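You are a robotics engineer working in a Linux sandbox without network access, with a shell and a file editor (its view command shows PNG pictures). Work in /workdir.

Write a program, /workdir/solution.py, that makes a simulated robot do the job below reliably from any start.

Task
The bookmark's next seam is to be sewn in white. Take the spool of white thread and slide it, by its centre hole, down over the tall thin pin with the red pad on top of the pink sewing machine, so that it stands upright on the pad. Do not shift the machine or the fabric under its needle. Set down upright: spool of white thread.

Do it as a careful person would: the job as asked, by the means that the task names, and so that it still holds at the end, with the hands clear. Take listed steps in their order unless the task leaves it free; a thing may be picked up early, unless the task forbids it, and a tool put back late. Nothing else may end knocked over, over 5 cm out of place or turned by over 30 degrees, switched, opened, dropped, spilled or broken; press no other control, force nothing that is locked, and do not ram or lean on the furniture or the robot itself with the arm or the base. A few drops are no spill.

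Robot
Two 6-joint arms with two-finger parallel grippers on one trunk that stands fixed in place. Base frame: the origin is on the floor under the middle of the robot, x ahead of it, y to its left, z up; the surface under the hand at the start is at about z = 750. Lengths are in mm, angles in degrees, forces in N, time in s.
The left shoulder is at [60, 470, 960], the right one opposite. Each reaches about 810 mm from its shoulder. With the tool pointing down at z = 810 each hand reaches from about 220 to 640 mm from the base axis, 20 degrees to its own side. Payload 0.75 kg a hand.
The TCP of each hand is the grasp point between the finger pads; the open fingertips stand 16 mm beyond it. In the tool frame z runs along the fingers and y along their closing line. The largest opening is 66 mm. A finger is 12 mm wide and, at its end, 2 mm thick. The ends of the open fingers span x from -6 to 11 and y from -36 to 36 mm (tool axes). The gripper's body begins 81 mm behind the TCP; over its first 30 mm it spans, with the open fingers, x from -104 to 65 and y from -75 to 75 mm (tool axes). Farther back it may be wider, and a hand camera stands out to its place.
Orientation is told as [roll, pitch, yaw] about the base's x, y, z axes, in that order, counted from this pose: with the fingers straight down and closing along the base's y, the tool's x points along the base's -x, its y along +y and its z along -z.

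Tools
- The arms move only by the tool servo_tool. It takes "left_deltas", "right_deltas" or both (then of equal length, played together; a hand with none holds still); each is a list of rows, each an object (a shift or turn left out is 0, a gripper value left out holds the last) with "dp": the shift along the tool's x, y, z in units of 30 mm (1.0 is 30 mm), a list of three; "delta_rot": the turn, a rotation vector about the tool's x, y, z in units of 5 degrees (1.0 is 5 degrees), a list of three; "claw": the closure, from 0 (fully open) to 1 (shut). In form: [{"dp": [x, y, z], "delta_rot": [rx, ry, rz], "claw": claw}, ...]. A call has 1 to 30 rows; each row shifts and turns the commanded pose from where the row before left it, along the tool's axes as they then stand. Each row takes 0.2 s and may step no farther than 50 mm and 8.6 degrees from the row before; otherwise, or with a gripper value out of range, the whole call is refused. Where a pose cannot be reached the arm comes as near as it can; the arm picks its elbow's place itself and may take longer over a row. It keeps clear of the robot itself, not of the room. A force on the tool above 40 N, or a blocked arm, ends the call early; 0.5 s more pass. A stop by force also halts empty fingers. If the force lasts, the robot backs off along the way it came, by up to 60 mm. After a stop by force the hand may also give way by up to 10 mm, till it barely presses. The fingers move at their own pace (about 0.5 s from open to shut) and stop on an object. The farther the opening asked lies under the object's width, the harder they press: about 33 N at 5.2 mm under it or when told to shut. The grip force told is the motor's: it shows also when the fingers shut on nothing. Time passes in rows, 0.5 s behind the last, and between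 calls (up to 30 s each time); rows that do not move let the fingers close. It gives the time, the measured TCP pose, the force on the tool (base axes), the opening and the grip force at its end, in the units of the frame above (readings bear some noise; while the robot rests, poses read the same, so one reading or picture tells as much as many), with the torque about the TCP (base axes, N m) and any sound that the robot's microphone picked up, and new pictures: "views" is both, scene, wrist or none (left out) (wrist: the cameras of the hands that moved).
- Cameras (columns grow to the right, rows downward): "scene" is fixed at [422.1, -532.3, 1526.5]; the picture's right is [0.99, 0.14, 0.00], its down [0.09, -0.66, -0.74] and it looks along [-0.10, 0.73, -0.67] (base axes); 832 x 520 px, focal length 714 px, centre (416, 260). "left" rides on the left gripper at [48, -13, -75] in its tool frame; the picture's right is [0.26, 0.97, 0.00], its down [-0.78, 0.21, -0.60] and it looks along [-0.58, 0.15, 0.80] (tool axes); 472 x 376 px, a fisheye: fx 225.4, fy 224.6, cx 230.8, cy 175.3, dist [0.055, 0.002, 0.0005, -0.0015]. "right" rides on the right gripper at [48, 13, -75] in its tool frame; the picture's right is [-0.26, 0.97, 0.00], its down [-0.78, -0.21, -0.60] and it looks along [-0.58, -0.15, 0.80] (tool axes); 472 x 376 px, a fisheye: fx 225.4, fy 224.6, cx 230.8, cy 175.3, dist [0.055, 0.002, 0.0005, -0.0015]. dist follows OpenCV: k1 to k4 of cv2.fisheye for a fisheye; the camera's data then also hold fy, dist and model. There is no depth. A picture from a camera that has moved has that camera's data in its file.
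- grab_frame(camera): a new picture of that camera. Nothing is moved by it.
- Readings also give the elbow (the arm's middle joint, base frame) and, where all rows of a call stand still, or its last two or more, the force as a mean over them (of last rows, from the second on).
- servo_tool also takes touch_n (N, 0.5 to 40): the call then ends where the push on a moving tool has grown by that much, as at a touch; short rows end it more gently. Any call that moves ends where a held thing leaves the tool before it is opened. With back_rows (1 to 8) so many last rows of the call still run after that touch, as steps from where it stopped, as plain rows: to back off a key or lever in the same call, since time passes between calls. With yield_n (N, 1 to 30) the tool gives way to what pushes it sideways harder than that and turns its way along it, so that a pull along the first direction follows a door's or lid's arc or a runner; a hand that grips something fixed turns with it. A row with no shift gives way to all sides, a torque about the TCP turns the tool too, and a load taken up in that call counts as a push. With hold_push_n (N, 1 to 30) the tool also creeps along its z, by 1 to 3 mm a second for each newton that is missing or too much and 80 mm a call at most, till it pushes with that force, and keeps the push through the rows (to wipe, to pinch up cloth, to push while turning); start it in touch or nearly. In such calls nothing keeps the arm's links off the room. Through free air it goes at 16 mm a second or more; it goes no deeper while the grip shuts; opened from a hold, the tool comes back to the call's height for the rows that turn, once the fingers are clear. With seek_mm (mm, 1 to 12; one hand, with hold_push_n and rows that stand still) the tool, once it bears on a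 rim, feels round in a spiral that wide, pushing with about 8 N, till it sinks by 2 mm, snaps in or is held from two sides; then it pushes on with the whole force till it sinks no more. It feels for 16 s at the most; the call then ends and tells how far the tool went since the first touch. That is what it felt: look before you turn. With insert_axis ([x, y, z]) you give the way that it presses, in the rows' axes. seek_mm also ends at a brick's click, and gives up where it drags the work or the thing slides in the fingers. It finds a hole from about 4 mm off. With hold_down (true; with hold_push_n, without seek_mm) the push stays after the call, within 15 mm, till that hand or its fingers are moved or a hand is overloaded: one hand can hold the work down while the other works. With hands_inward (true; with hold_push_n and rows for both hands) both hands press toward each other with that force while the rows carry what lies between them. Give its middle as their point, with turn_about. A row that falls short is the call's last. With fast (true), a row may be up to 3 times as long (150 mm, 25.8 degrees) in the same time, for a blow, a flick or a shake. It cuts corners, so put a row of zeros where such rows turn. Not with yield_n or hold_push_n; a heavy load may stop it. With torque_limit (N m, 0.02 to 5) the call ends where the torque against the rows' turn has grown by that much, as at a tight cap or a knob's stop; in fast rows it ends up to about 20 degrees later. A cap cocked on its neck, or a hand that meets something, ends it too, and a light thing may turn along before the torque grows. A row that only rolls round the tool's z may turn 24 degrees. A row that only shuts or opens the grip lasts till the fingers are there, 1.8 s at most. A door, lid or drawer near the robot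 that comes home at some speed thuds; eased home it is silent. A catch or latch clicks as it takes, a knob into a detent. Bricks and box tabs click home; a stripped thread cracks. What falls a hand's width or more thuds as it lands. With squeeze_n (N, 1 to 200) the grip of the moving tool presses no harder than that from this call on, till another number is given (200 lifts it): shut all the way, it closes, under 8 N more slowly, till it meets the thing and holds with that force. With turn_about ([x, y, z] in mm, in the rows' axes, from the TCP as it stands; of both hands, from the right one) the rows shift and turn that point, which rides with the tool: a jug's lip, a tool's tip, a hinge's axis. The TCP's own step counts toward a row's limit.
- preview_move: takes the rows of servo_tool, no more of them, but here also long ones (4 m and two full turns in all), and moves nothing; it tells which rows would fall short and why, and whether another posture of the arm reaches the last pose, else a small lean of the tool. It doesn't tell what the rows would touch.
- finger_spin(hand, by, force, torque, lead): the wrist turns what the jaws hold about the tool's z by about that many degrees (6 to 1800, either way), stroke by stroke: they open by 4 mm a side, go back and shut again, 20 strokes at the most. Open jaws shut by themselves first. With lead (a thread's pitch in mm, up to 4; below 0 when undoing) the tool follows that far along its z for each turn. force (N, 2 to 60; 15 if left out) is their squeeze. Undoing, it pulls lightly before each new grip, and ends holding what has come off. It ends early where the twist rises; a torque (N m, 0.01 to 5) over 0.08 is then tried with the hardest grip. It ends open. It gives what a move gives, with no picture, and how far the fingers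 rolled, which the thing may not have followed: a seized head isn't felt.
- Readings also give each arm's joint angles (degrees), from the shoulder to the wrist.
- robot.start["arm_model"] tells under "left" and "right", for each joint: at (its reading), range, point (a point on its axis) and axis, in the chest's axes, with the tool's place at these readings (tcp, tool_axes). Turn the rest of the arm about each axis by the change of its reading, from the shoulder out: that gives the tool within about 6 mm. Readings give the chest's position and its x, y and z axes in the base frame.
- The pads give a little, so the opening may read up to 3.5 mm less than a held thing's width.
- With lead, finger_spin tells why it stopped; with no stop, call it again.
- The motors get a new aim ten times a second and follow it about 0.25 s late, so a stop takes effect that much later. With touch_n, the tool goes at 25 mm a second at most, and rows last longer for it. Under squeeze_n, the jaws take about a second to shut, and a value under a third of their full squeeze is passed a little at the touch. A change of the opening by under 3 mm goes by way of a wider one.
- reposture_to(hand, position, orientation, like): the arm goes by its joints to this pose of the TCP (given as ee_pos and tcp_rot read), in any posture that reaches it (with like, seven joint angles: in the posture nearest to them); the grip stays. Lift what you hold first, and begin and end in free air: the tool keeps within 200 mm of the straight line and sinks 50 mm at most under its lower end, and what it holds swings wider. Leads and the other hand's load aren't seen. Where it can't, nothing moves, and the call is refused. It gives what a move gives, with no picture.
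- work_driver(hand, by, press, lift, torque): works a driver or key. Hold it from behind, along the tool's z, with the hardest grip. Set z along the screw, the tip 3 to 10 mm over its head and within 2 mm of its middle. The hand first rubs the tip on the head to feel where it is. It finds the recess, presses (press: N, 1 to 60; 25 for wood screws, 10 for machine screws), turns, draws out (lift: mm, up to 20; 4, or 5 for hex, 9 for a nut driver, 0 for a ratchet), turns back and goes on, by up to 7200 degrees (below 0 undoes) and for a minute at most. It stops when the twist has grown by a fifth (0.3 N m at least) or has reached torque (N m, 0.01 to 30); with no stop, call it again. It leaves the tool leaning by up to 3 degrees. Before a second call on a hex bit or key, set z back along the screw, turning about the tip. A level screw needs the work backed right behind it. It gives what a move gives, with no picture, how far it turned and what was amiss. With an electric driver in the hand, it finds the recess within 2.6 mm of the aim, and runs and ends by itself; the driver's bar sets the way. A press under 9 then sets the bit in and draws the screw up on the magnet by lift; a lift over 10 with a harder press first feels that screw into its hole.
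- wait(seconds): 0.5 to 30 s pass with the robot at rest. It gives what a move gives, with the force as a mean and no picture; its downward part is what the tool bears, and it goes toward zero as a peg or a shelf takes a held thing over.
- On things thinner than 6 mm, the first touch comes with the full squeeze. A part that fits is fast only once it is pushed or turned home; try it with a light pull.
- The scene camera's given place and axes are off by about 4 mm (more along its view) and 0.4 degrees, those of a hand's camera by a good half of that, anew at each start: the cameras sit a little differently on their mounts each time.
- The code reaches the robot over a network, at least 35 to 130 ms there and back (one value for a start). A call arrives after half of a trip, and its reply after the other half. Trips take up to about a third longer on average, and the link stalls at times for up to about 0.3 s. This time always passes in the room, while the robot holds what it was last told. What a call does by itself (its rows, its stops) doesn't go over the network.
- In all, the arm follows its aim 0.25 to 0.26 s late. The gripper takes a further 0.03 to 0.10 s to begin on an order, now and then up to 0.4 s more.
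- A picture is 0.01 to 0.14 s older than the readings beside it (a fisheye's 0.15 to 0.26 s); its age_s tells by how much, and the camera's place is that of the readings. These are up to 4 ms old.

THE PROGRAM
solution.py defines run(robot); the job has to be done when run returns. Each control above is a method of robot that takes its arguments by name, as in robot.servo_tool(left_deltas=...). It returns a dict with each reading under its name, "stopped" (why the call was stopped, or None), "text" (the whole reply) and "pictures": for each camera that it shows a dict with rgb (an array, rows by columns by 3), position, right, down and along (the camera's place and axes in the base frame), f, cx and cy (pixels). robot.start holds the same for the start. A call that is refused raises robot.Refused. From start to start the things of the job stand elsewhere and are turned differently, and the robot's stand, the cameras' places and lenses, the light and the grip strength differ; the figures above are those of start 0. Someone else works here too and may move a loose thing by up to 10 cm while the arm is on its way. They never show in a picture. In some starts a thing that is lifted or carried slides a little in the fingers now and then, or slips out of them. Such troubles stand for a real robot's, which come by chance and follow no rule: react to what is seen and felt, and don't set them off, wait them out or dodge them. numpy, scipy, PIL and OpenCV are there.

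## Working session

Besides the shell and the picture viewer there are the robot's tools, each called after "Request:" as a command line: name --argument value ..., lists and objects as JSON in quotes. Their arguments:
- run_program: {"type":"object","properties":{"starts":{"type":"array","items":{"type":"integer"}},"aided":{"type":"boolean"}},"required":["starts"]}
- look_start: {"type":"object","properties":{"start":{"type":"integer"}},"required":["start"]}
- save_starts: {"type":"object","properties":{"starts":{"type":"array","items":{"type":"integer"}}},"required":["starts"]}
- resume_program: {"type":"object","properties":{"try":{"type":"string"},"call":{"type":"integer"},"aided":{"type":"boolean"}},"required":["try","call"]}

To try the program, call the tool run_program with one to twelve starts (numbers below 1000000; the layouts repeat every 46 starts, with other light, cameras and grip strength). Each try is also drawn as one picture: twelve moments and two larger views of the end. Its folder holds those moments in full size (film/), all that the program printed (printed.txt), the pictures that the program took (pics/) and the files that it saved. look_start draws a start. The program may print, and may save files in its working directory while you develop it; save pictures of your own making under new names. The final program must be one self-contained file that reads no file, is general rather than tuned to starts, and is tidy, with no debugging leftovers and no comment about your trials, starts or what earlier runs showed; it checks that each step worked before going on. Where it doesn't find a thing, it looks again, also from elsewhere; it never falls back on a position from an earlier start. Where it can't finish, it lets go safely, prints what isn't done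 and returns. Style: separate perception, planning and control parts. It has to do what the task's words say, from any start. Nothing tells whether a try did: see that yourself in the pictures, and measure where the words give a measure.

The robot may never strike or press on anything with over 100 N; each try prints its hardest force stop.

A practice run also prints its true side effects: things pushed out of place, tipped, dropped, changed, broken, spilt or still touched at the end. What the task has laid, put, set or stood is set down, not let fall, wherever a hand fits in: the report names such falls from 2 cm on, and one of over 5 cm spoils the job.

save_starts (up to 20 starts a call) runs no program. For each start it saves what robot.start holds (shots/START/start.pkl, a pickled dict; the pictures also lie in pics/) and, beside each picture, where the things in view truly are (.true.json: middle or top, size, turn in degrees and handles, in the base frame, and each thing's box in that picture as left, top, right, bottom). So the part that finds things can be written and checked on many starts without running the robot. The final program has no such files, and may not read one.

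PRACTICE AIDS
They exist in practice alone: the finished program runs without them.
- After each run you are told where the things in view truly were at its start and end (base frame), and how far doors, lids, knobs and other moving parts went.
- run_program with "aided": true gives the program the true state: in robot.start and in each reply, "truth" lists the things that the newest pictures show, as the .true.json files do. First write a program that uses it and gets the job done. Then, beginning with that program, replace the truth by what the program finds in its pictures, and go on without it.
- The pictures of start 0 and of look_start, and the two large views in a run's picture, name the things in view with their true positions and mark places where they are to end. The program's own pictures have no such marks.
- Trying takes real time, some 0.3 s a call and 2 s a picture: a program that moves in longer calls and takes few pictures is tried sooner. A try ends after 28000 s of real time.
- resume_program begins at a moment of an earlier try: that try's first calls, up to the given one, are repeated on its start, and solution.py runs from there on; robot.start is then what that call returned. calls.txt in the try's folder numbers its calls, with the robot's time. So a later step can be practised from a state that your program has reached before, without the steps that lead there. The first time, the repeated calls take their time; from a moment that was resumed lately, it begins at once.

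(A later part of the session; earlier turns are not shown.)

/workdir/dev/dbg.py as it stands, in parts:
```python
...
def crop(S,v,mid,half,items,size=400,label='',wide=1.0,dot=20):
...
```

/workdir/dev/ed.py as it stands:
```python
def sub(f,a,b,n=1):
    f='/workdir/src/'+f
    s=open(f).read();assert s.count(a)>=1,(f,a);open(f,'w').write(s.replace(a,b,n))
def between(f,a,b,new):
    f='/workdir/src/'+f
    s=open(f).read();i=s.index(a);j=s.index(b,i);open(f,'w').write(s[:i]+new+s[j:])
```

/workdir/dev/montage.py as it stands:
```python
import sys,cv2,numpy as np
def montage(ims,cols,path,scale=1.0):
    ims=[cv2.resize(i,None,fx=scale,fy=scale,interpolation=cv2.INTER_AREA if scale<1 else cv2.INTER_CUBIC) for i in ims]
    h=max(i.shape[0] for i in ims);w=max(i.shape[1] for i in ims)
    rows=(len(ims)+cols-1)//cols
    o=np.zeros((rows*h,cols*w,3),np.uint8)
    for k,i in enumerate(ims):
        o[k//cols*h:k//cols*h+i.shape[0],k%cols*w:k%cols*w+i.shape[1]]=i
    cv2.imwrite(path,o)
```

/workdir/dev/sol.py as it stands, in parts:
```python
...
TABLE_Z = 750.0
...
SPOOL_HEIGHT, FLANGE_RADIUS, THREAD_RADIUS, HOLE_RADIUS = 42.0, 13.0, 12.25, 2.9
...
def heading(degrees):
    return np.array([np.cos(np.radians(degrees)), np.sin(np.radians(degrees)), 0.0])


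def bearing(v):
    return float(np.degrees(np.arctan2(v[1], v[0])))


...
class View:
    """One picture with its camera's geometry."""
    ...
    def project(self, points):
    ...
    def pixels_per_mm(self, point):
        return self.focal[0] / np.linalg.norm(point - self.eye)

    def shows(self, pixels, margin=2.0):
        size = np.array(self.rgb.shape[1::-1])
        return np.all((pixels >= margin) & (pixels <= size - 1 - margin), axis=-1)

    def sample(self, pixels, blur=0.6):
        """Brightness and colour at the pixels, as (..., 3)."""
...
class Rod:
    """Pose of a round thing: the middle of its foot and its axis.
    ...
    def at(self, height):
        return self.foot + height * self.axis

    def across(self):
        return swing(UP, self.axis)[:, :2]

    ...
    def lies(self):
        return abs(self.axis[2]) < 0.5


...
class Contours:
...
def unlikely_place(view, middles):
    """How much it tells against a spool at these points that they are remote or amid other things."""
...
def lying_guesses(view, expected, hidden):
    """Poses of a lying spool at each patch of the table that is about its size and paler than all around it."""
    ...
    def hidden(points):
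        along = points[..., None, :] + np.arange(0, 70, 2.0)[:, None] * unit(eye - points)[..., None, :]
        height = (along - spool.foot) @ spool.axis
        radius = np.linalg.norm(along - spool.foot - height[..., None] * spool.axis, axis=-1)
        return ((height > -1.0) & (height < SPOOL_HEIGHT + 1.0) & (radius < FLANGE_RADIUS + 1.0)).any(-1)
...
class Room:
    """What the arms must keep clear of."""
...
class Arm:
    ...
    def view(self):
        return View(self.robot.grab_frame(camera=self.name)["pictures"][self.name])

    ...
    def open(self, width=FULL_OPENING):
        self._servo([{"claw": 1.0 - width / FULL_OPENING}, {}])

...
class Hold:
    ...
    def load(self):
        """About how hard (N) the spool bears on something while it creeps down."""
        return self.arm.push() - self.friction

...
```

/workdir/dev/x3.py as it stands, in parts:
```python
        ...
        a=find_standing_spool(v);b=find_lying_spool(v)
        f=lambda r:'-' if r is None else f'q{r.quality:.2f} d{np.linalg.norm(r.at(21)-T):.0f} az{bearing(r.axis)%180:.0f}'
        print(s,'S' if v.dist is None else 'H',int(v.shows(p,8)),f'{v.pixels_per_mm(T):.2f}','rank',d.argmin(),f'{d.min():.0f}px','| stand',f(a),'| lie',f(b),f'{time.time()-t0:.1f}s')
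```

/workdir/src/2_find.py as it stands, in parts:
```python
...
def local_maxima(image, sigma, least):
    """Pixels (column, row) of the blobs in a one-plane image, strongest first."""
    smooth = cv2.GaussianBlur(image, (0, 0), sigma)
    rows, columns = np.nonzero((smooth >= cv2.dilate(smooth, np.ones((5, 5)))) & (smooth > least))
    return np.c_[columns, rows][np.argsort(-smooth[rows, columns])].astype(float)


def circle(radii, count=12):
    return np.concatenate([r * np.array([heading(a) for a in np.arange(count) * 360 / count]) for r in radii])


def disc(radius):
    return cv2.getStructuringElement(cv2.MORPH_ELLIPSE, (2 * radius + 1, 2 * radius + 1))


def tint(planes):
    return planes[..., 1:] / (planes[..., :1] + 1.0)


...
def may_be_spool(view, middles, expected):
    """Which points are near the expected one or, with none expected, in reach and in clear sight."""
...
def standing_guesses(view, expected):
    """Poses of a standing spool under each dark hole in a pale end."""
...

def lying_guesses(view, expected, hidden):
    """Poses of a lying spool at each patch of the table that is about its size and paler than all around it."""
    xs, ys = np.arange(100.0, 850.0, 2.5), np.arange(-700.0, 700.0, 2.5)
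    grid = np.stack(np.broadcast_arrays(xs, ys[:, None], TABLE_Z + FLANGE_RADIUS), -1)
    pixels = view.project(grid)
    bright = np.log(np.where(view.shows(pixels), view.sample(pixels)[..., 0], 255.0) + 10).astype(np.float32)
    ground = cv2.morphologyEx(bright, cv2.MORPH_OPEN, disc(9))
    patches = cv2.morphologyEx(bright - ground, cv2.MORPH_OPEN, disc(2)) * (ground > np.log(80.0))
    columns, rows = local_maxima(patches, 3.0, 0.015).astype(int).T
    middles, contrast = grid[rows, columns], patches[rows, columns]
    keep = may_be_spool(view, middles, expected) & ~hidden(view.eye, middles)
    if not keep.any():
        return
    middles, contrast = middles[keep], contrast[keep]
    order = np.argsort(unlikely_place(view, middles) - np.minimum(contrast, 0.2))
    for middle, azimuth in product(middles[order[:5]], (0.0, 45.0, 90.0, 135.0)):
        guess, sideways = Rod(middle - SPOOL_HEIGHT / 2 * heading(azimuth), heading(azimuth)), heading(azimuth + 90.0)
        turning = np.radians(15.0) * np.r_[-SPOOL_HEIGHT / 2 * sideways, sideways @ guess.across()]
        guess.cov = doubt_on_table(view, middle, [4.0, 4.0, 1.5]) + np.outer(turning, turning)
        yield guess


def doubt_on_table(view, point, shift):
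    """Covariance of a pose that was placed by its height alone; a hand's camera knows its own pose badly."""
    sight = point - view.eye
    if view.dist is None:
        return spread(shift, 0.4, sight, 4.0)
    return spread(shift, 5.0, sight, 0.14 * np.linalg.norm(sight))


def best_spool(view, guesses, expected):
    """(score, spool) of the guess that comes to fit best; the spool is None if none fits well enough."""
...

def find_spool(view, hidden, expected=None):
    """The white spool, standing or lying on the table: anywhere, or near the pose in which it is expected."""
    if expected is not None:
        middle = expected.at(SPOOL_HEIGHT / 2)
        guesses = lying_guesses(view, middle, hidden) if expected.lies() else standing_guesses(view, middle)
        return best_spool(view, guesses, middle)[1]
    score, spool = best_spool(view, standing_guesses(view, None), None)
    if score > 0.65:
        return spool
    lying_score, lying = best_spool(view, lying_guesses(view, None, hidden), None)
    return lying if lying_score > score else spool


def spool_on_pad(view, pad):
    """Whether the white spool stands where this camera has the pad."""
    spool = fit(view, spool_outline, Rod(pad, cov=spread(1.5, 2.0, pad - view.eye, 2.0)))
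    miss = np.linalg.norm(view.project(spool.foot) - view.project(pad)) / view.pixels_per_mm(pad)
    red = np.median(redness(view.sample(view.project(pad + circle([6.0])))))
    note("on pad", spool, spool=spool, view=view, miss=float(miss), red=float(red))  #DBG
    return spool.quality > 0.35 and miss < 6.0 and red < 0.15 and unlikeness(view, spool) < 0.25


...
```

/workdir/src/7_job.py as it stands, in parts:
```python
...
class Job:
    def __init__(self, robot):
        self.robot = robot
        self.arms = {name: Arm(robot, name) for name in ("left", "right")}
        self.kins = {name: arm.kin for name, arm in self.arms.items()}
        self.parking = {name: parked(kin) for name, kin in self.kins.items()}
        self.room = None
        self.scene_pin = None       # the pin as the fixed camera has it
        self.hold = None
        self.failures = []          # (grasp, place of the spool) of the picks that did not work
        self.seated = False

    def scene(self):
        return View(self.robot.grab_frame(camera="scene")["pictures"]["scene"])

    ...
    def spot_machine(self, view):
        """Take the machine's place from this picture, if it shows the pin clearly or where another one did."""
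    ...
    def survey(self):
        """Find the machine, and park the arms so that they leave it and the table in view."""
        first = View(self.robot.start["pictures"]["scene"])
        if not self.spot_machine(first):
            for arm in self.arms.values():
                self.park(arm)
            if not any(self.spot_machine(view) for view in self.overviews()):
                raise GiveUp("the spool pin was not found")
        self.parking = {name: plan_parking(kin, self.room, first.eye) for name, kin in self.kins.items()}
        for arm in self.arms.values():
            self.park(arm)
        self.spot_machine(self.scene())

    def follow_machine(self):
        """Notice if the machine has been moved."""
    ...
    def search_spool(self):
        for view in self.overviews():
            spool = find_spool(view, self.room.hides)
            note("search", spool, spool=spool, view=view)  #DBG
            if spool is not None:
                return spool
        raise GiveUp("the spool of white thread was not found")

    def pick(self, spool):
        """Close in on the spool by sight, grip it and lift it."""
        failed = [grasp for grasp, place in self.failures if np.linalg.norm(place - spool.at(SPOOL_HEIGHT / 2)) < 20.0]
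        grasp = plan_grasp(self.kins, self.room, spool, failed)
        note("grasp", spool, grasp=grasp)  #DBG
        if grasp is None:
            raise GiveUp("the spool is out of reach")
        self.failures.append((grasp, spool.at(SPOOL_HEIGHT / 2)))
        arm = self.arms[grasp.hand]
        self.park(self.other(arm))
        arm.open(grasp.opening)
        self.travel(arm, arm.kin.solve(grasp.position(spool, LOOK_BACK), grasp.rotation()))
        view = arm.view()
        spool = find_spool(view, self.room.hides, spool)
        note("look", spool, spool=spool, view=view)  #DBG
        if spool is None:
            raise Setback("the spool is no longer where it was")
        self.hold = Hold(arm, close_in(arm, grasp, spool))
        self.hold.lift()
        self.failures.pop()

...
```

View /workdir/runs/019_start38/film.png

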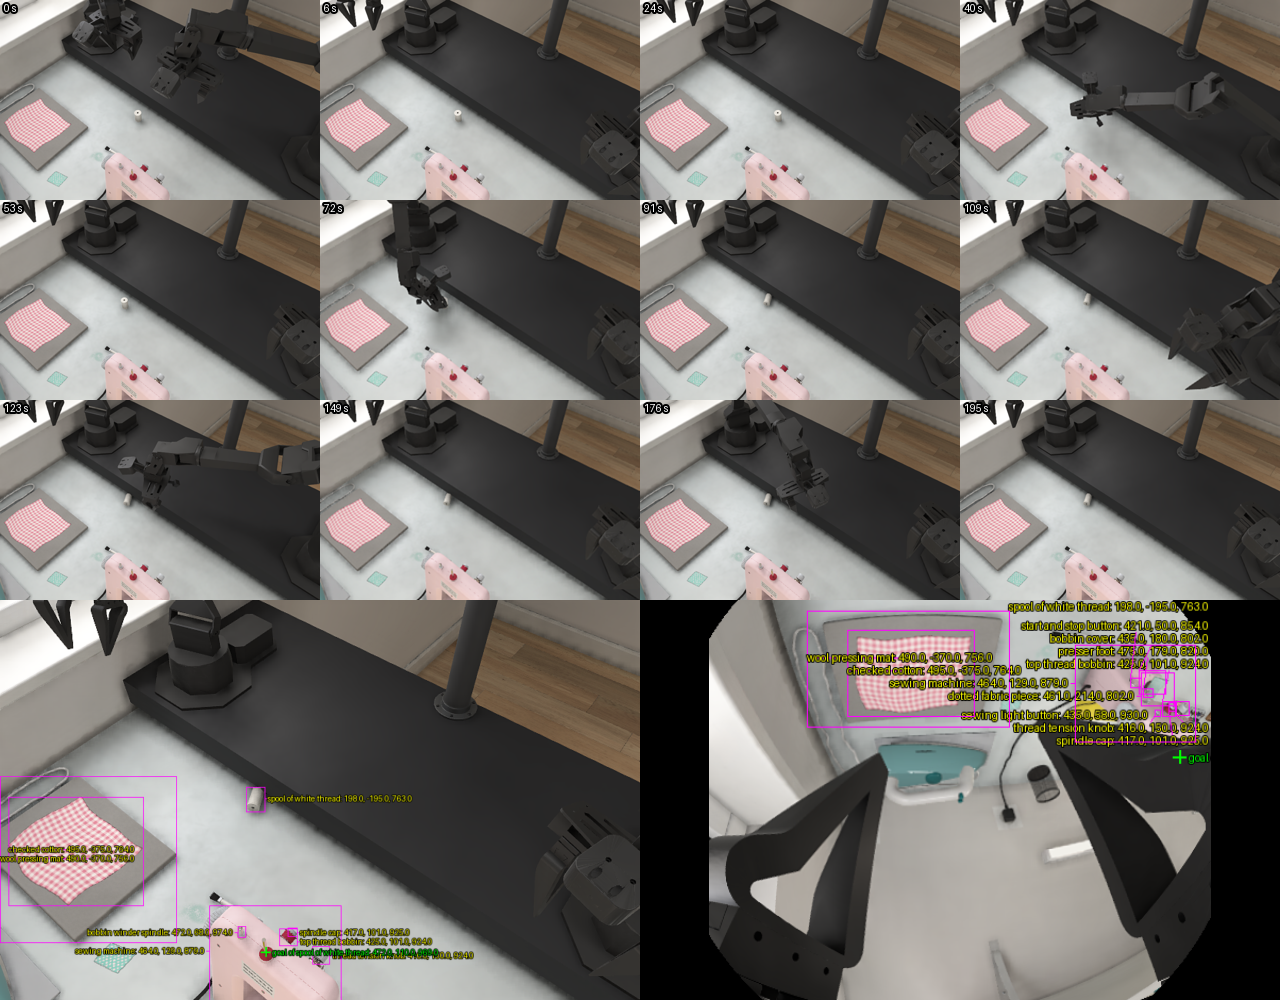

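```bash
cd /workdir && cat src/1_fit.py src/3_kin.py; cat dev/dbg.py; cat dev/x7.py; cat dev/ed.py
```

```text
# ----------------------------------------------------------------------------
# Perception: cameras, and the fit of a round thing's outline to a picture
# ----------------------------------------------------------------------------

class View:
    """One picture with its camera's geometry."""

    def __init__(self, picture):
        self.rgb = np.asarray(picture["rgb"], np.float32)
        self.eye = np.array(picture["position"], float)
        u, _, vt = np.linalg.svd(np.array([picture[k] for k in ("right", "down", "along")], float))
        self.axes = u @ vt
        self.focal = np.array([picture["f"], picture.get("fy", picture["f"])], float)
        self.centre = np.array([picture["cx"], picture["cy"]], float)
        self.dist = np.array(picture["dist"], float) if picture.get("model") == "fisheye" else None
        mix = np.array([[0.3, 0.55, 0.15], [0.7, -0.7, 0.0], [-0.35, -0.35, 0.7]], np.float32)
        self.planes = self.rgb @ mix.T          # brightness, red-green, blue-yellow
        self._blurred = {}

    def _stretch(self, angle):
        return np.polyval(np.r_[self.dist[::-1], 1.0], angle * angle)

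    def project(self, points):
        local = (np.asarray(points, float) - self.eye) @ self.axes.T
        if self.dist is None:
            scale = 1.0 / np.maximum(local[..., 2], 1e-6)
        else:
            radius = np.hypot(local[..., 0], local[..., 1]) + 1e-9
            angle = np.arctan2(radius, local[..., 2])
            scale = angle * self._stretch(np.minimum(angle, 1.6)) / radius
        return self.centre + self.focal * local[..., :2] * scale[..., None]

    def rays(self, pixels):
        xy = (np.asarray(pixels, float) - self.centre) / self.focal
        if self.dist is None:
            return unit(np.concatenate([xy, np.ones_like(xy[..., :1])], -1)) @ self.axes
        angle = radius = np.linalg.norm(xy, axis=-1, keepdims=True) + 1e-9
        for _ in range(10):
            angle = radius / self._stretch(angle)
        return np.concatenate([xy / radius * np.sin(angle), np.cos(angle)], -1) @ self.axes

    def at_height(self, pixels, z):
        """Where the pixels' rays meet the level z (far away if they don't)."""
        rays = self.rays(pixels)
        return self.eye + rays * ((z - self.eye[2]) / np.minimum(rays[..., 2:], -1e-3))

    def pixels_per_mm(self, point):
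        return self.focal[0] / np.linalg.norm(point - self.eye)

    def shows(self, pixels, margin=2.0):
        size = np.array(self.rgb.shape[1::-1])
        return np.all((pixels >= margin) & (pixels <= size - 1 - margin), axis=-1)

    def sample(self, pixels, blur=0.6):
        """Brightness and colour at the pixels, as (..., 3)."""
        if blur not in self._blurred:
            self._blurred[blur] = cv2.GaussianBlur(self.planes, (0, 0), blur)
        grid = np.asarray(pixels, np.float32).reshape(len(pixels), -1, 2)
        values = cv2.remap(self._blurred[blur], grid, None, cv2.INTER_LINEAR,
                           borderMode=cv2.BORDER_REPLICATE)
        return values.reshape(pixels.shape[:-1] + (3,))


@dataclass
class Rod:
    """Pose of a round thing: the middle of its foot and its axis.

    A change of it is 5 numbers: a shift and the axis's lean (radians) two ways.
    """
    foot: np.ndarray
    axis: np.ndarray = field(default_factory=UP.copy)
    cov: np.ndarray = None
    quality: float = 0.0

    def at(self, height):
        return self.foot + height * self.axis

    def across(self):
        return swing(UP, self.axis)[:, :2]

    def changed(self, delta):
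        return Rod(self.foot + delta[:3], unit(self.axis + self.across() @ delta[3:]))

    def change_to(self, other):
        return np.r_[other.foot - self.foot, other.axis @ self.across()]

    def placed(self, position, rotation):
        """This pose, given in a tool's frame, in the base frame."""
        return Rod(position + rotation @ self.foot, rotation @ self.axis, quality=self.quality)

    def within(self, position, rotation):
        """The inverse of placed."""
        return self.placed(-rotation.T @ position, rotation.T)

    def lies(self):
        return abs(self.axis[2]) < 0.5


def spread(shift, lean, along=None, extra=0.0):
    """Covariance of a Rod, with an extra doubt along one direction."""
    cov = np.diag(np.r_[np.broadcast_to(shift, 3), np.radians([lean, lean])] ** 2)
    if along is not None:
        cov[:3, :3] += extra ** 2 * np.outer(unit(along), unit(along))
    return cov


EDGE, DARK_INSIDE, RED_INSIDE, DARK_LINE = range(4)


class Outline:
    """Short pieces of the contours that a round thing shows to an eye."""
    POINTS = 5

    def __init__(self, rod, eye):
        self.rod = rod
        self.eye_height = (eye - rod.foot) @ rod.axis
        toward = eye - rod.at(self.eye_height)
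        self.eye_distance = np.linalg.norm(toward)
        self.front = unit(toward)
        self.side = np.cross(rod.axis, self.front)
        self.pieces = []

    def _limb_angle(self, radius):
        return np.arccos(min(radius / self.eye_distance, 1.0))

    def _add(self, heights, radius, angles, kind, weight):
        heights, angles = np.broadcast_arrays(heights, angles)
        outward = np.outer(np.cos(angles), self.front) + np.outer(np.sin(angles), self.side)
        points = self.rod.foot + np.outer(heights, self.rod.axis) + radius * outward
        for chunk, out in zip(points.reshape(-1, self.POINTS, 3), outward.reshape(-1, self.POINTS, 3)):
            self.pieces.append((chunk, out, kind, weight))

    def _steps(self, first, last, count):
        n = count * self.POINTS
        return first + (last - first) * (np.arange(n) + 0.5) / n

    def limbs(self, low, high, radius, count, weight=1.0):
        for sign in (-1, 1):
            self._add(self._steps(low, high, count), radius, sign * self._limb_angle(radius), EDGE, weight)

    def near_arc(self, height, radius, count, kind=EDGE, weight=1.0):
        limit = self._limb_angle(radius) * 0.9
        self._add(height, radius, self._steps(-limit, limit, count), kind, weight)

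    def far_arc(self, height, radius, count, kind=EDGE, weight=1.0):
        limit = (np.pi - self._limb_angle(radius)) * 0.9
        self._add(height, radius, np.pi + self._steps(-limit, limit, count), kind, weight)

    def ring(self, height, radius, count, kind, weight=1.0):
        self._add(height, radius, self._steps(-np.pi, np.pi, count), kind, weight)

    def slope_to(self, height):
        """Sine of the angle at which the eye looks down on that level."""
        rise = self.eye_height - height
        return rise / np.hypot(rise, self.eye_distance)


def spool_outline(rod, view):
    o = Outline(rod, view.eye)
    scale = view.pixels_per_mm(rod.foot)
    o.limbs(3.5, SPOOL_HEIGHT - 3.5, THREAD_RADIUS, 6)
    for end, inward in ((0.0, 1), (SPOOL_HEIGHT, -1)):
        facing = -inward * o.slope_to(end)
        if facing < 0.02 or facing > 0.12:
            o.near_arc(end, FLANGE_RADIUS, 6, weight=0.7)
        if facing >= 0.02:
            o.far_arc(end, FLANGE_RADIUS, 6, weight=0.7)
        if facing > 0.2:
            o.ring(end, HOLE_RADIUS, 6, DARK_INSIDE)
        if scale > 1.2 and facing < 0.2:
            o.near_arc(end + inward * GROOVE_HEIGHT, THREAD_RADIUS, 6, DARK_LINE, 0.7)
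        if scale > 1.2:
            o.limbs(end + inward * 0.3, end + inward * (FLANGE_THICKNESS - 0.3), FLANGE_RADIUS, 1, 0.5)
    return o


def pin_outline(rod, view):
    o = Outline(rod, view.eye)
    o.limbs(3.0, PIN_LENGTH, PIN_RADIUS, 8)
    o.far_arc(0.0, PAD_RADIUS, 7, RED_INSIDE)
    o.near_arc(-PAD_THICKNESS, PAD_RADIUS, 7, RED_INSIDE)
    o.near_arc(PIN_LENGTH, PIN_RADIUS, 2)
    if o.slope_to(PIN_LENGTH) > 0.15:
        o.far_arc(PIN_LENGTH, PIN_RADIUS, 2)
    return o


class Contours:
    """An outline as it lies in a picture, and how it moves there with the pose."""

    def __init__(self, view, outline, hidden=None):
        points, outward, kind, weight = (np.array(x) for x in zip(*outline.pieces))
        pixels = view.project(points)
        keep = view.shows(pixels).all(1)
        if hidden is not None:
            keep &= ~hidden(points).any(1)
        self.full_weight = weight.sum()
        points, outward, self.pixels = points[keep], outward[keep], pixels[keep]
        self.view, self.kind, self.weight = view, kind[keep], weight[keep]
        tangent = unit(np.gradient(self.pixels, axis=1) + 1e-9)
        normal = tangent[..., ::-1] * [1, -1]
        out = view.project(points + 0.1 * outward) - self.pixels
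        self.normal = normal * np.where((normal * out).sum((1, 2)) < 0, -1, 1)[:, None, None]
        rod = outline.rod
        turns = np.cross(rod.axis, rod.across().T)
        moves = [np.broadcast_to(e, points.shape) for e in np.eye(3)]
        moves += [np.cross(t, points - rod.foot) for t in turns]
        self.motion = np.stack([(view.project(points + 0.01 * m) - self.pixels) / 0.01 for m in moves], -1)
        self.slope = np.einsum("spk,spkd->sd", self.normal, self.motion) / Outline.POINTS

    def response(self, inner, middle, outer):
        """How strongly each piece shows, from the colours across it (..., pieces, 3)."""
        step = outer - inner
        line = np.minimum(inner[..., 0], outer[..., 0]) - middle[..., 0]
        choices = [np.linalg.norm(step, axis=-1), step[..., 0],
                   0.5 * (step[..., 0] - step[..., 1]), 2.0 * line]
        return np.maximum(np.choose(self.kind, choices), 0.0)

    def rough_scores(self, deltas, blur):
        pixels = self.pixels[:, ::2] + np.einsum("spkd,md->mspk", self.motion[:, ::2], deltas)
        reach = (0.6 + blur) * self.normal[:, ::2]
        r = self.response(*(self.view.sample(pixels + k * reach, blur).mean(2) for k in (-1, 0, 1)))
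        return (r / (r + 14.0)) @ self.weight

    def peaks(self, reach):
        """Offsets and strengths (offsets, pieces) of the edges found across the pieces."""
        offsets = np.arange(-reach - 1.5, reach + 1.6, 0.5)
        profile = self.view.sample(self.pixels + offsets[:, None, None, None] * self.normal).mean(2)
        r = self.response(profile[:-4], profile[2:-2], profile[4:])
        before, here, after = r[:-2], r[1:-1], r[2:]
        is_peak = (here > before) & (here >= after)
        shift = 0.25 * (after - before) / np.maximum(2 * here - before - after, 1e-6)
        strength = np.where(is_peak, here ** 2 / (here ** 2 + 30.0) * (0.6 + 0.4 * here / (here + 25.0)), 0.0)
        return offsets[3:-3, None] + np.where(is_peak, shift, 0.0), strength


EDGE_NOISE = 0.4        # pixels, of one piece of contour


def refine(view, outline_of, start, prior, hidden):
    """Draw a pose onto the nearest edges; gives the Rod and its score."""
    information = np.linalg.inv(prior.cov)
    rod = start
    for reach, widths in ((4.0, (1.6, 1.2, 0.9)), (2.5, (0.9, 0.7, 0.6)), (2.0, (0.6, 0.55, 0.55))):
        c = Contours(view, outline_of(rod, view), hidden)
        if len(c.weight) < 6:
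            return Rod(prior.foot, prior.axis, prior.cov), -np.inf
        offsets, strength = c.peaks(reach)
        to_prior, delta = rod.change_to(prior), np.zeros(5)
        for width in widths:
            match = strength * np.exp(-0.5 * ((offsets - c.slope @ delta) / width) ** 2)
            share = match / (match.sum(0) + 0.15) * strength * c.weight / EDGE_NOISE ** 2
            total = information + (c.slope.T * share.sum(0)) @ c.slope
            delta = np.linalg.solve(total, information @ to_prior + c.slope.T @ (share * offsets).sum(0))
        rod = rod.changed(delta)
    support = match.max(0) @ c.weight
    rod.cov, rod.quality = np.linalg.inv(total), support / c.weight.sum()
    off = rod.change_to(prior)
    return rod, support - 0.12 * off @ information @ off


def fit(view, outline_of, prior, hidden=None, samples=1500):
    """The pose near the prior at which the outline lies best on the picture's edges."""
    rng = np.random.default_rng(0)
    c = Contours(view, outline_of(prior, view), hidden)
    starts = [np.zeros(5)]
    if samples and len(c.weight) >= 6:
        root = np.linalg.cholesky(prior.cov)
        stir = (root.T @ c.slope.T @ c.slope @ root) / len(c.weight)
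        cloud = 1.2 * rng.standard_normal((samples, 5))
        for blur, jitter in ((1.6, 2.0), (1.6, 1.2), (1.0, 0.8), (1.0, 0.5), (0.6, 0.0)):
            score = c.rough_scores(cloud @ root.T, blur) - 0.08 * (cloud ** 2).sum(1)
            best = []
            for i in np.argsort(-score)[:samples // 4]:
                gap = (cloud[best] - cloud[i]) @ root.T @ c.slope.T
                if len(best) < 20 and np.all(gap.std(1) + np.abs(gap).mean(1) > 1.5):
                    best.append(i)
            cloud = cloud[best]
            if jitter:
                kernel = np.linalg.cholesky(np.linalg.inv(stir / jitter ** 2 * 3 + 4 * np.eye(5)))
                noise = rng.standard_normal((len(cloud), 24, 5)) @ kernel.T
                noise[:, 0] = 0
                cloud = (cloud[:, None] + noise).reshape(-1, 5)
        starts += list(cloud[:6] @ root.T)
    results = [refine(view, outline_of, prior.changed(d), prior, hidden) for d in starts]
    return max(results, key=lambda result: result[1])[0]


# ----------------------------------------------------------------------------
# Planning: kinematics and clearances
# ----------------------------------------------------------------------------

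TOOL_DOWN = np.diag([-1.0, 1.0, -1.0])
WRIST_TO_TOOL = np.array([[0.0, 0.0, 1.0], [0.0, 1.0, 0.0], [-1.0, 0.0, 0.0]])
FULL_OPENING = 66.0
WAIST, SHOULDER, ELBOW, FOREARM_ROLL, WRIST_PITCH, WRIST_ROLL = range(6)


def tool_rotation(roll_pitch_yaw):
    return Rotation.from_euler("xyz", roll_pitch_yaw, degrees=True).as_matrix() @ TOOL_DOWN


def leaning_tool(lean, azimuth):
    """Fingers closing level, raised by `lean` from straight down, pointing to `azimuth`."""
    return tool_rotation([0.0, -lean, azimuth])


class Kinematics:
    """One arm of six joints."""
    READ = [0, 1, 3, 4, 5, 6]

    def __init__(self, name, start):
        model = start["arm_model"][name]
        point = np.array(model["point"], float) + start["chest position"]
        self.shoulder = point[1]
        upper = point[3] - point[1]
        self.upper = np.linalg.norm(upper)
        self.fore = np.linalg.norm(point[5] - point[3])
        self.hand = np.linalg.norm(np.add(model["tcp"], start["chest position"]) - point[5])
        self.bend = np.degrees(np.arccos(upper[2] / self.upper))
        self.bend = self.bend * np.sign(upper @ heading(model["at"][0] * model["axis"][0][2])) - model["at"][1]
        mirror = model["axis"][0][2]
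        self.sign = np.array([mirror, 1, 1, mirror, 1, mirror], float)
        self.limits = np.array(model["range"], float)[self.READ]
        self.camera_side = 13.0 * mirror

    def from_readings(self, angles):
        return np.array(angles, float)[self.READ] * self.sign

    def to_readings(self, q):
        angles = np.zeros(7)
        angles[self.READ] = q * self.sign
        return angles.tolist()

    def _chain(self, q):
        waist = turn("z", q[0])
        elbow = self.shoulder + waist @ turn("y", q[1] + self.bend)[:, 2] * self.upper
        forearm = waist @ turn("y", q[1] + q[2] - 90.0)
        wrist = elbow + forearm[:, 0] * self.fore
        rotation = forearm @ turn("x", q[3]) @ turn("y", q[4]) @ turn("x", q[5]) @ WRIST_TO_TOOL
        return elbow, wrist, rotation

    def pose(self, q):
        _, wrist, rotation = self._chain(q)
        return wrist + self.hand * rotation[:, 2], rotation

    def solve(self, position, rotation, slack=8.0):
        """Joints for a pose (elbow up, forearm not flipped), or None if out of reach."""
        wrist = position - self.hand * rotation[:, 2] - self.shoulder
        reach = np.linalg.norm(wrist)
        if not 150.0 < reach < self.upper + self.fore - slack:
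            return None
        rise = np.degrees(np.arcsin(wrist[2] / reach))
        at_shoulder, at_wrist = (np.degrees(np.arccos((a * a + reach ** 2 - b * b) / (2 * a * reach)))
                                 for a, b in ((self.upper, self.fore), (self.fore, self.upper)))
        shoulder = 90.0 - rise - at_shoulder - self.bend
        elbow = 90.0 - rise + at_wrist - shoulder
        forearm = turn("z", bearing(wrist)) @ turn("y", shoulder + elbow - 90.0)
        rest = forearm.T @ rotation @ WRIST_TO_TOOL.T
        pitch = np.degrees(np.arccos(np.clip(rest[0, 0], -1, 1)))
        roll = np.degrees(np.arctan2(rest[1, 0], -rest[2, 0]))
        if abs(roll) > 90.0:
            roll, pitch = wrap(roll + 180.0), -pitch
        last = (turn("x", roll) @ turn("y", pitch)).T @ rest
        q = np.array([bearing(wrist), shoulder, elbow, roll, pitch,
                      np.degrees(np.arctan2(last[2, 1], last[1, 1]))])
        return q if np.all((q > self.limits[:, 0] + 5) & (q < self.limits[:, 1] - 5)) else None

    def jacobian(self, q, point):
        """Shift of a point that rides on the tool (mm) and turn of the tool, per degree of each joint."""
        position, rotation = self.pose(q)
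        local = rotation.T @ (point - position)
        columns = []
        for step in 0.01 * np.eye(6):
            p, r = self.pose(q + step)
            spin = Rotation.from_matrix(r @ rotation.T).as_rotvec(degrees=True)
            columns.append(np.r_[p + r @ local - point, spin] / 0.01)
        return np.array(columns).T

    def solve_near(self, q, position, rotation):
        """Joints near q for a pose; gives up some yaw rather than whirl the wrist."""
        weights = np.diag([1.0, 1.0, 1.0, 3.0, 3.0, 0.5])
        stay = np.diag([0.01, 0.01, 0.01, 0.15, 0.01, 0.05])
        first = q = np.array(q, float)
        for _ in range(12):
            p, r = self.pose(q)
            error = np.r_[position - p, Rotation.from_matrix(rotation @ r.T).as_rotvec(degrees=True)]
            step = np.linalg.lstsq(np.r_[weights @ self.jacobian(q, p), stay],
                                   np.r_[weights @ error, stay @ (first - q)], rcond=None)[0]
            q = np.clip(q + step * min(1.0, 12.0 / max(np.abs(step).max(), 1e-9)),
                        self.limits[:, 0] + 3, self.limits[:, 1] - 3)
            q[ELBOW] = max(q[ELBOW], self.bend + 8.0)
            if np.abs(step).max() < 0.005:
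                break
        return q

    def balls(self, q, opening=FULL_OPENING):
        """Centres and radii of balls that cover the hand and the arm."""
        elbow, wrist, rotation = self._chain(q)
        half = opening / 2
        hand = [(52, self.camera_side, -82, 17), (-82, 0, -103, 34), (-45, 0, -130, 24),
                (0, 0, -130, 38), (0, 0, -165, 34)]
        for s in (-1, 1):
            hand += [(2, s * (half + 1), 9, 9), (2, s * (half + 3), -8, 13), (2, s * (half + 7), -28, 20),
                     (0, s * (half + 8), -55, 28), (0, s * 55, -94, 27), (0, s * 22, -94, 29)]
        if opening < 35.0:
            hand.append((8, 0, 7, 22))      # the spool
        hand = np.array(hand, float)
        steps = np.linspace(0, 1, 8)[:, None]
        links = np.r_[wrist + steps * (elbow - wrist), elbow + steps[1:6] * (self.shoulder - elbow)]
        centres = wrist + self.hand * rotation[:, 2] + hand[:, :3] @ rotation.T
        return np.r_[centres, links], np.r_[hand[:, 3], np.full(len(links), 38.0)]


import sys,glob,pickle,time,json
sys.path.insert(0,'/workdir/dev')
from montage import montage
import numpy as np,cv2
np.set_printoptions(suppress=True,precision=2,linewidth=200)
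def load(upto='9'):
    src=''.join(open(f).read() for f in sorted(glob.glob('/workdir/src/*.py')) if f.split('/')[-1][0]<=upto)
    open('/workdir/dev/sol.py','w').write(src)
    import importlib,sol;importlib.reload(sol);return sol
def overlay(S,view,items,size=520,half=None,label=''):
    cs=[S.Contours(view,o(r,view)) for o,r in items]
    P=np.concatenate([c.pixels.reshape(-1,2) for c in cs])
    if len(P)==0: return np.zeros((size,size,3),np.uint8)
    mid=(P.min(0)+P.max(0))/2;half=half or max((P.max(0)-P.min(0)).max()/2+8,20)
    k=size/(2*half);sg=-1 if view.dist is not None else 1
    M=np.array([[sg*k,0,size/2-sg*k*mid[0]],[0,sg*k,size/2-sg*k*mid[1]]])
    im=cv2.warpAffine(view.rgb[:,:,::-1].astype(np.uint8),M,(size,size),flags=cv2.INTER_CUBIC)
    for c in cs:
        for seg,kind in zip(c.pixels,c.kind):
            for p in seg[::2]@M[:,:2].T+M[:,2]:
                cv2.circle(im,(int(p[0]*16),int(p[1]*16)),18,[(0,200,0),(0,200,255),(255,255,0),(255,0,255)][kind],-1,cv2.LINE_AA,4)
    cv2.putText(im,label,(4,16),0,0.5,(0,0,255),1,cv2.LINE_AA)
    return im
def crop(S,v,mid,half,items,size=400,label='',wide=1.0,dot=20):
    k=size/(2*half);sg=-1 if v.dist is not None else 1;W=int(size*wide)
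    M=np.array([[sg*k,0,W/2-sg*k*mid[0]],[0,sg*k,size/2-sg*k*mid[1]]])
    im=cv2.warpAffine(v.rgb[:,:,::-1].astype(np.uint8),M,(W,size),flags=cv2.INTER_CUBIC)
    for o,r in items:
        c=S.Contours(v,o(r,v))
        for seg,kind in zip(c.pixels,c.kind):
            for p in seg[::2]@M[:,:2].T+M[:,2]:
                cv2.circle(im,(int(p[0]*16),int(p[1]*16)),dot,[(0,200,0),(0,200,255),(255,255,0),(255,0,255),(255,0,0)][kind],-1,cv2.LINE_AA,4)
    for i,l in enumerate(label.split('\n')): cv2.putText(im,l,(4,16+16*i),0,0.45,(0,0,255),1,cv2.LINE_AA)
    return im
import sys;sys.path.insert(0,'/workdir/dev')
from dbg import *
S=load();SC=[]
S.note=lambda *a,**k:SC.append(k.get('score'))
from sol import *
import re
for name,pic,T,lies,ex,C in pickle.load(open(f'/tmp/cands{sys.argv[1]}.pkl','rb')):
    if len(sys.argv)>2 and name[0]!='d': continue
    room=Room(np.array([2000.,0,969]),90)
    if name[0]=='d':
        L=pickle.load(open(f'/workdir/runs/016_start{name[1:]}/log.pkl','rb'))['log'];room=Room([e for e in L if e['tag']=='room'][-1]['rod'][0],90 if name!='d78' else 112)
    SC.clear();v=View(pic);t0=time.time();r=find_spool(v,room.hides,None if ex is None else Rod(ex));p=v.project(T)
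    if name=='d34': lies=False
    if r is None: res='NONE' if v.shows(p,15) and v.pixels_per_mm(T)>0.55 else 'none'
    else:
        d=np.linalg.norm(r.at(21)-T);res=('ok' if d<(20 if v.dist is None else 75) and r.lies()==lies else 'WRONG')+f' {max(SC):.2f} d{d:.0f}'
    print(name,'S' if v.dist is None else 'H' if ex is None else 'L',res,flush=True)
def sub(f,a,b,n=1):
    f='/workdir/src/'+f
    s=open(f).read();assert s.count(a)>=1,(f,a);open(f,'w').write(s.replace(a,b,n))
def between(f,a,b,new):
    f='/workdir/src/'+f
    s=open(f).read();i=s.index(a);j=s.index(b,i);open(f,'w').write(s[:i]+new+s[j:])
```

```bash
cd /workdir && ls /tmp/cands*; cat > dev/y1.py <<'E'
import sys;sys.path.insert(0,'/workdir/dev')
from dbg import *
S=load();S.note=lambda *a,**k:None
from sol import *
ims=[]
for run,T in (('019_start38',[198,-195,763.]),('019_start41',[216,-11,763.])):
    D=pickle.load(open(f'/workdir/runs/{run}/log.pkl','rb'));L=D['log'];T=np.array(T)
    room=Room([e for e in L if e['tag']=='room'][-1]['rod'][0],90)
    seen=False;n=0
    for e in L:
        if e['tag']=='DROPPED': seen=True
        if seen and e['tag']=='search':
            v=View(e['pic']);p=v.project(T)
            if v.dist is None:
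                n+=1
                if n>1: continue
            if not v.shows(p,10) or v.pixels_per_mm(T)<0.45: continue
            G=list(lying_guesses(v,None,room.hides))
            print(run,e['call'],'S' if v.dist is None else 'H',[np.round(g.at(21)-T) for g in G[::4]],unlikely_place(v,T[None]))
            ims.append(crop(S,v,p,80*v.pixels_per_mm(T),[],300,label=f"{run} {e['call']}"))
while len(ims)%4: ims.append(ims[0]*0)
cv2.imwrite('view/y1.png',np.vstack([np.hstack(ims[i:i+4]) for i in range(0,len(ims),4)]))
E
python dev/y1.py
```

```text
/tmp/cands0.pkl
/tmp/cands1.pkl
019_start38 73 S [array([377.,  55.,   0.]), array([ 287., -135.,    0.]), array([142., -75.,   0.]), array([284.,  85.,   0.]), array([ 252., -122.,    0.])] [0.23]
019_start38 77 H [array([162.,  88.,   0.]), array([-60.,  62.,   0.]), array([-56., 142.,   0.]), array([222., 138.,   0.]), array([204., 192.,   0.])] [0.2]
019_start38 85 H [array([184., -35.,   0.]), array([224., -92.,   0.]), array([344., 165.,   0.]), array([210.,  85.,   0.]), array([397., 170.,   0.])] [0.23]
019_start41 48 S [array([-8., -6.,  0.]), array([ 62., -84.,   0.]), array([334., 281.,   0.]), array([374., 271.,   0.]), array([379., 318.,   0.])] [0.09]
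```

View /workdir/view/y1.png

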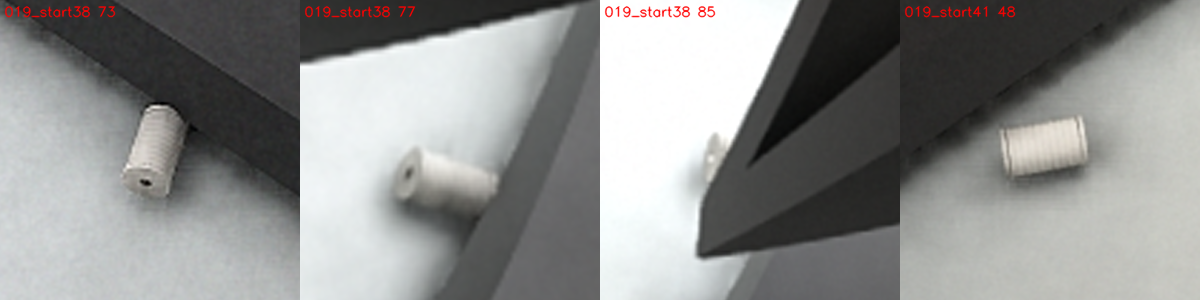

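```bash
cd /workdir && cp -r src old/src_019 && cd dev && python - <<'E'
from ed import *
between('2_find.py','def lying_guesses','def doubt_on_table','''def table_plan(view):
    """A grid of places for the middle of a lying spool, and the picture's log brightness and tint at them."""
    xs, ys = np.arange(100.0, 850.0, 2.5), np.arange(-700.0, 700.0, 2.5)
    grid = np.stack(np.broadcast_arrays(xs, ys[:, None], TABLE_Z + FLANGE_RADIUS), -1)
    pixels = view.project(grid)
    planes = np.where(view.shows(pixels)[..., None], view.sample(pixels), np.float32([255.0, 0.0, 0.0]))
    return grid, np.log(planes[..., 0] + 10), tint(planes)


def pale_patches(view):
    """Middles and strengths of the patches of table that are about a spool's size and paler than all around."""
    grid, bright, _ = table_plan(view)
    ground = cv2.morphologyEx(bright, cv2.MORPH_OPEN, disc(9))
    patches = cv2.morphologyEx(bright - ground, cv2.MORPH_OPEN, disc(2)) * (ground > np.log(80.0))
    columns, rows = local_maxima(patches, 3.0, 0.015).astype(int).T
    return grid[rows, columns], patches[rows, columns]


def changed_patches(view, earlier):
    """The same for pale patches that the fixed camera shows otherwise than it did earlier."""
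    (grid, bright, colour), (_, old_bright, old_colour) = table_plan(view), table_plan(earlier)
    change = np.abs(bright - old_bright) + 4.0 * np.linalg.norm(colour - old_colour, axis=-1)
    change = np.minimum(change - np.median(change), 0.3) * (np.minimum(bright, old_bright) > np.log(60.0))
    change = cv2.GaussianBlur(cv2.morphologyEx(change, cv2.MORPH_OPEN, disc(1)), (0, 0), 4.0)
    columns, rows = local_maxima(change - cv2.GaussianBlur(change, (0, 0), 12.0), 1.0, 0.02).astype(int).T
    return grid[rows, columns], change[rows, columns]


def lying_guess(view, middle, azimuth, merit=0.0):
    guess, sideways = Rod(middle - SPOOL_HEIGHT / 2 * heading(azimuth), heading(azimuth)), heading(azimuth + 90.0)
    turning = np.radians(15.0) * np.r_[-SPOOL_HEIGHT / 2 * sideways, sideways @ guess.across()]
    guess.cov = doubt_on_table(view, middle, [5.0, 5.0, 1.5]) + np.outer(turning, turning)
    guess.quality = merit
    return guess


def lying_guesses(view, hidden, earlier):
    """Poses of a lying spool at the likeliest patches of the table."""
    kinds = [(*pale_patches(view), 0.0)]
    if earlier is not None and view.dist is None:
        kinds.append((*changed_patches(view, earlier), 0.2))
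    for middles, strength, merit in kinds:
        keep = may_be_spool(view, middles, None) & ~hidden(view.eye, middles)
        if keep.any():
            order = np.argsort(unlikely_place(view, middles[keep]) - np.minimum(strength[keep], 0.2))
            for middle, azimuth in product(middles[keep][order[:4]], (0.0, 45.0, 90.0, 135.0)):
                yield lying_guess(view, middle, azimuth, merit)


''')
between('2_find.py','def find_spool','def spool_on_pad','''def find_spool(view, hidden, earlier):
    """The white spool, standing or lying anywhere on the table; `earlier` is an older picture of the scene."""
    score, spool = best_spool(view, standing_guesses(view, None), None)
    if score > 0.65:
        return spool
    lying_score, lying = best_spool(view, lying_guesses(view, hidden, earlier), None)
    return lying if lying_score > score else spool


def find_spool_near(view, expected):
    """The white spool near the pose in which it is expected."""
    middle = expected.at(SPOOL_HEIGHT / 2)
    if not expected.lies():
        return best_spool(view, standing_guesses(view, middle), middle)[1]
    places = middle + np.r_[np.zeros((1, 3)), circle([13.0], 6), circle([26.0], 12)]
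    return best_spool(view, (lying_guess(view, place, bearing(expected.axis)) for place in places), middle)[1]


''')
sub('7_job.py','find_spool(view, self.room.hides)','find_spool(view, self.room.hides, self.first_scene)')
sub('7_job.py','find_spool(view, self.room.hides, spool)','find_spool_near(view, spool)')
sub('7_job.py','''        self.spot_machine(self.scene())

    def follow''','''        self.first_scene = self.scene()
        self.spot_machine(self.first_scene)

    def follow''')
sub('7_job.py','''        self.hold = None
        self.failures''','''        self.first_scene = None     # that camera's picture with both arms parked
        self.hold = None
        self.failures''')
E
cd .. && cat > dev/y2.py <<'E'
import sys;sys.path.insert(0,'/workdir/dev')
from dbg import *
S=load();SC=[]
S.note=lambda *a,**k:SC.append(k.get('score'))
from sol import *
for f in sorted(glob.glob('/workdir/runs/01[69]_start*/log.pkl')+glob.glob('/workdir/runs/02[0-2]_start*/log.pkl')):
    L=pickle.load(open(f,'rb'))['log']
    rooms=[e for e in L if e['tag']=='room']
    room=Room(rooms[-1]['rod'][0],90);first=View(rooms[min(1,len(rooms)-1)]['pic'])
    seen=False;n=0;ex=None;last=None
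    for i,e in enumerate(L):
        if e['tag']=='DROPPED': seen=True
        if not seen: continue
        if e['tag']=='grasp': ex=Rod(e['rod'][0],e['rod'][1])
        if e['tag'] in('search','look'):
            T=[x['truth'] for x in L[i:] if x['truth'] and x['call']>=e['call']][0]
            v=View(e['pic']);lies=T[1]>45;T=np.array(T[0])
            if e['tag']=='search':
                if v.dist is not None or last==tuple(T): continue
                last=tuple(T)
            SC.clear();t0=time.time()
            r=find_spool(v,room.hides,first) if e['tag']=='search' else find_spool_near(v,ex)
            m,s=changed_patches(v,first) if v.dist is None else (np.zeros((0,3)),[])
            d=np.linalg.norm(m-T,axis=1)
            print(f.split('/')[-2],e['call'],e['tag'],T,lies,'->',None if r is None else (f'{np.linalg.norm(r.at(21)-T):.0f}',r.lies(),round(max(SC),2)),'old',e['rod'] is not None,f'{time.time()-t0:.1f}s',len(m),(int(d.argmin()),int(d.min())) if len(m) else '',flush=True)
E
python dev/y2.py
```

```text
019_start37 35 search [279. -37. 763.] True -> ('1', np.True_, 0.52) old True 4.7s 3 (0, 17)
019_start37 39 look [279. -37. 763.] True -> ('4', np.True_, 0.67) old True 3.4s 0 
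019_start37 98 search [385.  43. 771.] False -> ('2', np.False_, 0.75) old True 0.5s 13 (1, 22)
019_start37 102 look [385.  43. 771.] False -> ('40', np.False_, 0.87) old True 0.2s 0 
019_start38 73 search [ 198. -195.  763.] True -> ('4', np.True_, 0.46) old False 4.9s 13 (0, 18)
019_start39 34 search [283. -98. 763.] True -> ('9', np.True_, 0.74) old True 3.9s 2 (0, 16)
019_start39 38 look [283. -98. 763.] True -> ('24', np.True_, 0.63) old True 3.0s 0 
019_start40 34 search [376.  11. 763.] True -> ('6', np.True_, 0.57) old True 5.4s 8 (0, 21)
019_start40 40 look [376.  11. 763.] True -> ('12', np.True_, 0.71) old True 2.4s 0 
019_start40 54 search [356. -81. 763.] True -> ('4', np.True_, 0.47) old True 4.9s 9 (1, 27)
019_start40 58 look [356. -81. 763.] True -> ('22', np.True_, 0.57) old True 3.6s 0 
019_start40 117 search [344.  49. 771.] False -> ('5', np.False_, 0.79) old True 0.8s 8 (0, 21)
019_start40 121 look [344.  49. 771.] False -> ('28', np.False_, 0.8) old True 0.2s 0 
019_start41 48 search [216. -11. 763.] True -> ('8', np.True_, 0.67) old True 4.7s 4 (0, 11)
019_start65 45 search [345.   9. 763.] True -> ('5', np.True_, 0.48) old False 5.1s 15 (1, 18)
019_start65 78 look [345.   9. 763.] True -> ('8', np.True_, 0.49) old True 2.6s 0 
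```

```bash
cd /workdir && cat > dev/y3.py <<'E'
import sys;sys.path.insert(0,'/workdir/dev')
from dbg import *
S=load();S.note=lambda *a,**k:None
from sol import *
cols=[]
for f in sorted(glob.glob('/workdir/runs/019_start*/log.pkl')):
    L=pickle.load(open(f,'rb'))['log']
    rooms=[e for e in L if e['tag']=='room'];first=View(rooms[min(1,len(rooms)-1)]['pic'])
    i=[k for k,e in enumerate(L) if e['tag']=='DROPPED'][0]
    j=[k for k,e in enumerate(L) if e['tag']=='search' and k>i][0]
    T=np.array([x['truth'] for x in L[j:] if x['truth']][0][0]);v=View(L[j]['pic'])
    (g,b,c),(_,b0,c0)=table_plan(v),table_plan(first)
    r,k=int((T[1]+700)/2.5),int((T[0]-100)/2.5);w=lambda a:cv2.resize(np.clip(a[r-32:r+32,k-32:k+32],0,255).astype(np.uint8),(220,220),interpolation=cv2.INTER_NEAREST)
    cols.append(np.vstack([w(np.exp(b)),w(128+400*(b-b0)),w(128+2500*(c-c0)[...,0]),w(128+2500*(c-c0)[...,1])]))
cv2.imwrite('view/y3.png',np.hstack(cols))
E
python dev/y3.py
```

```text
(no output)
```

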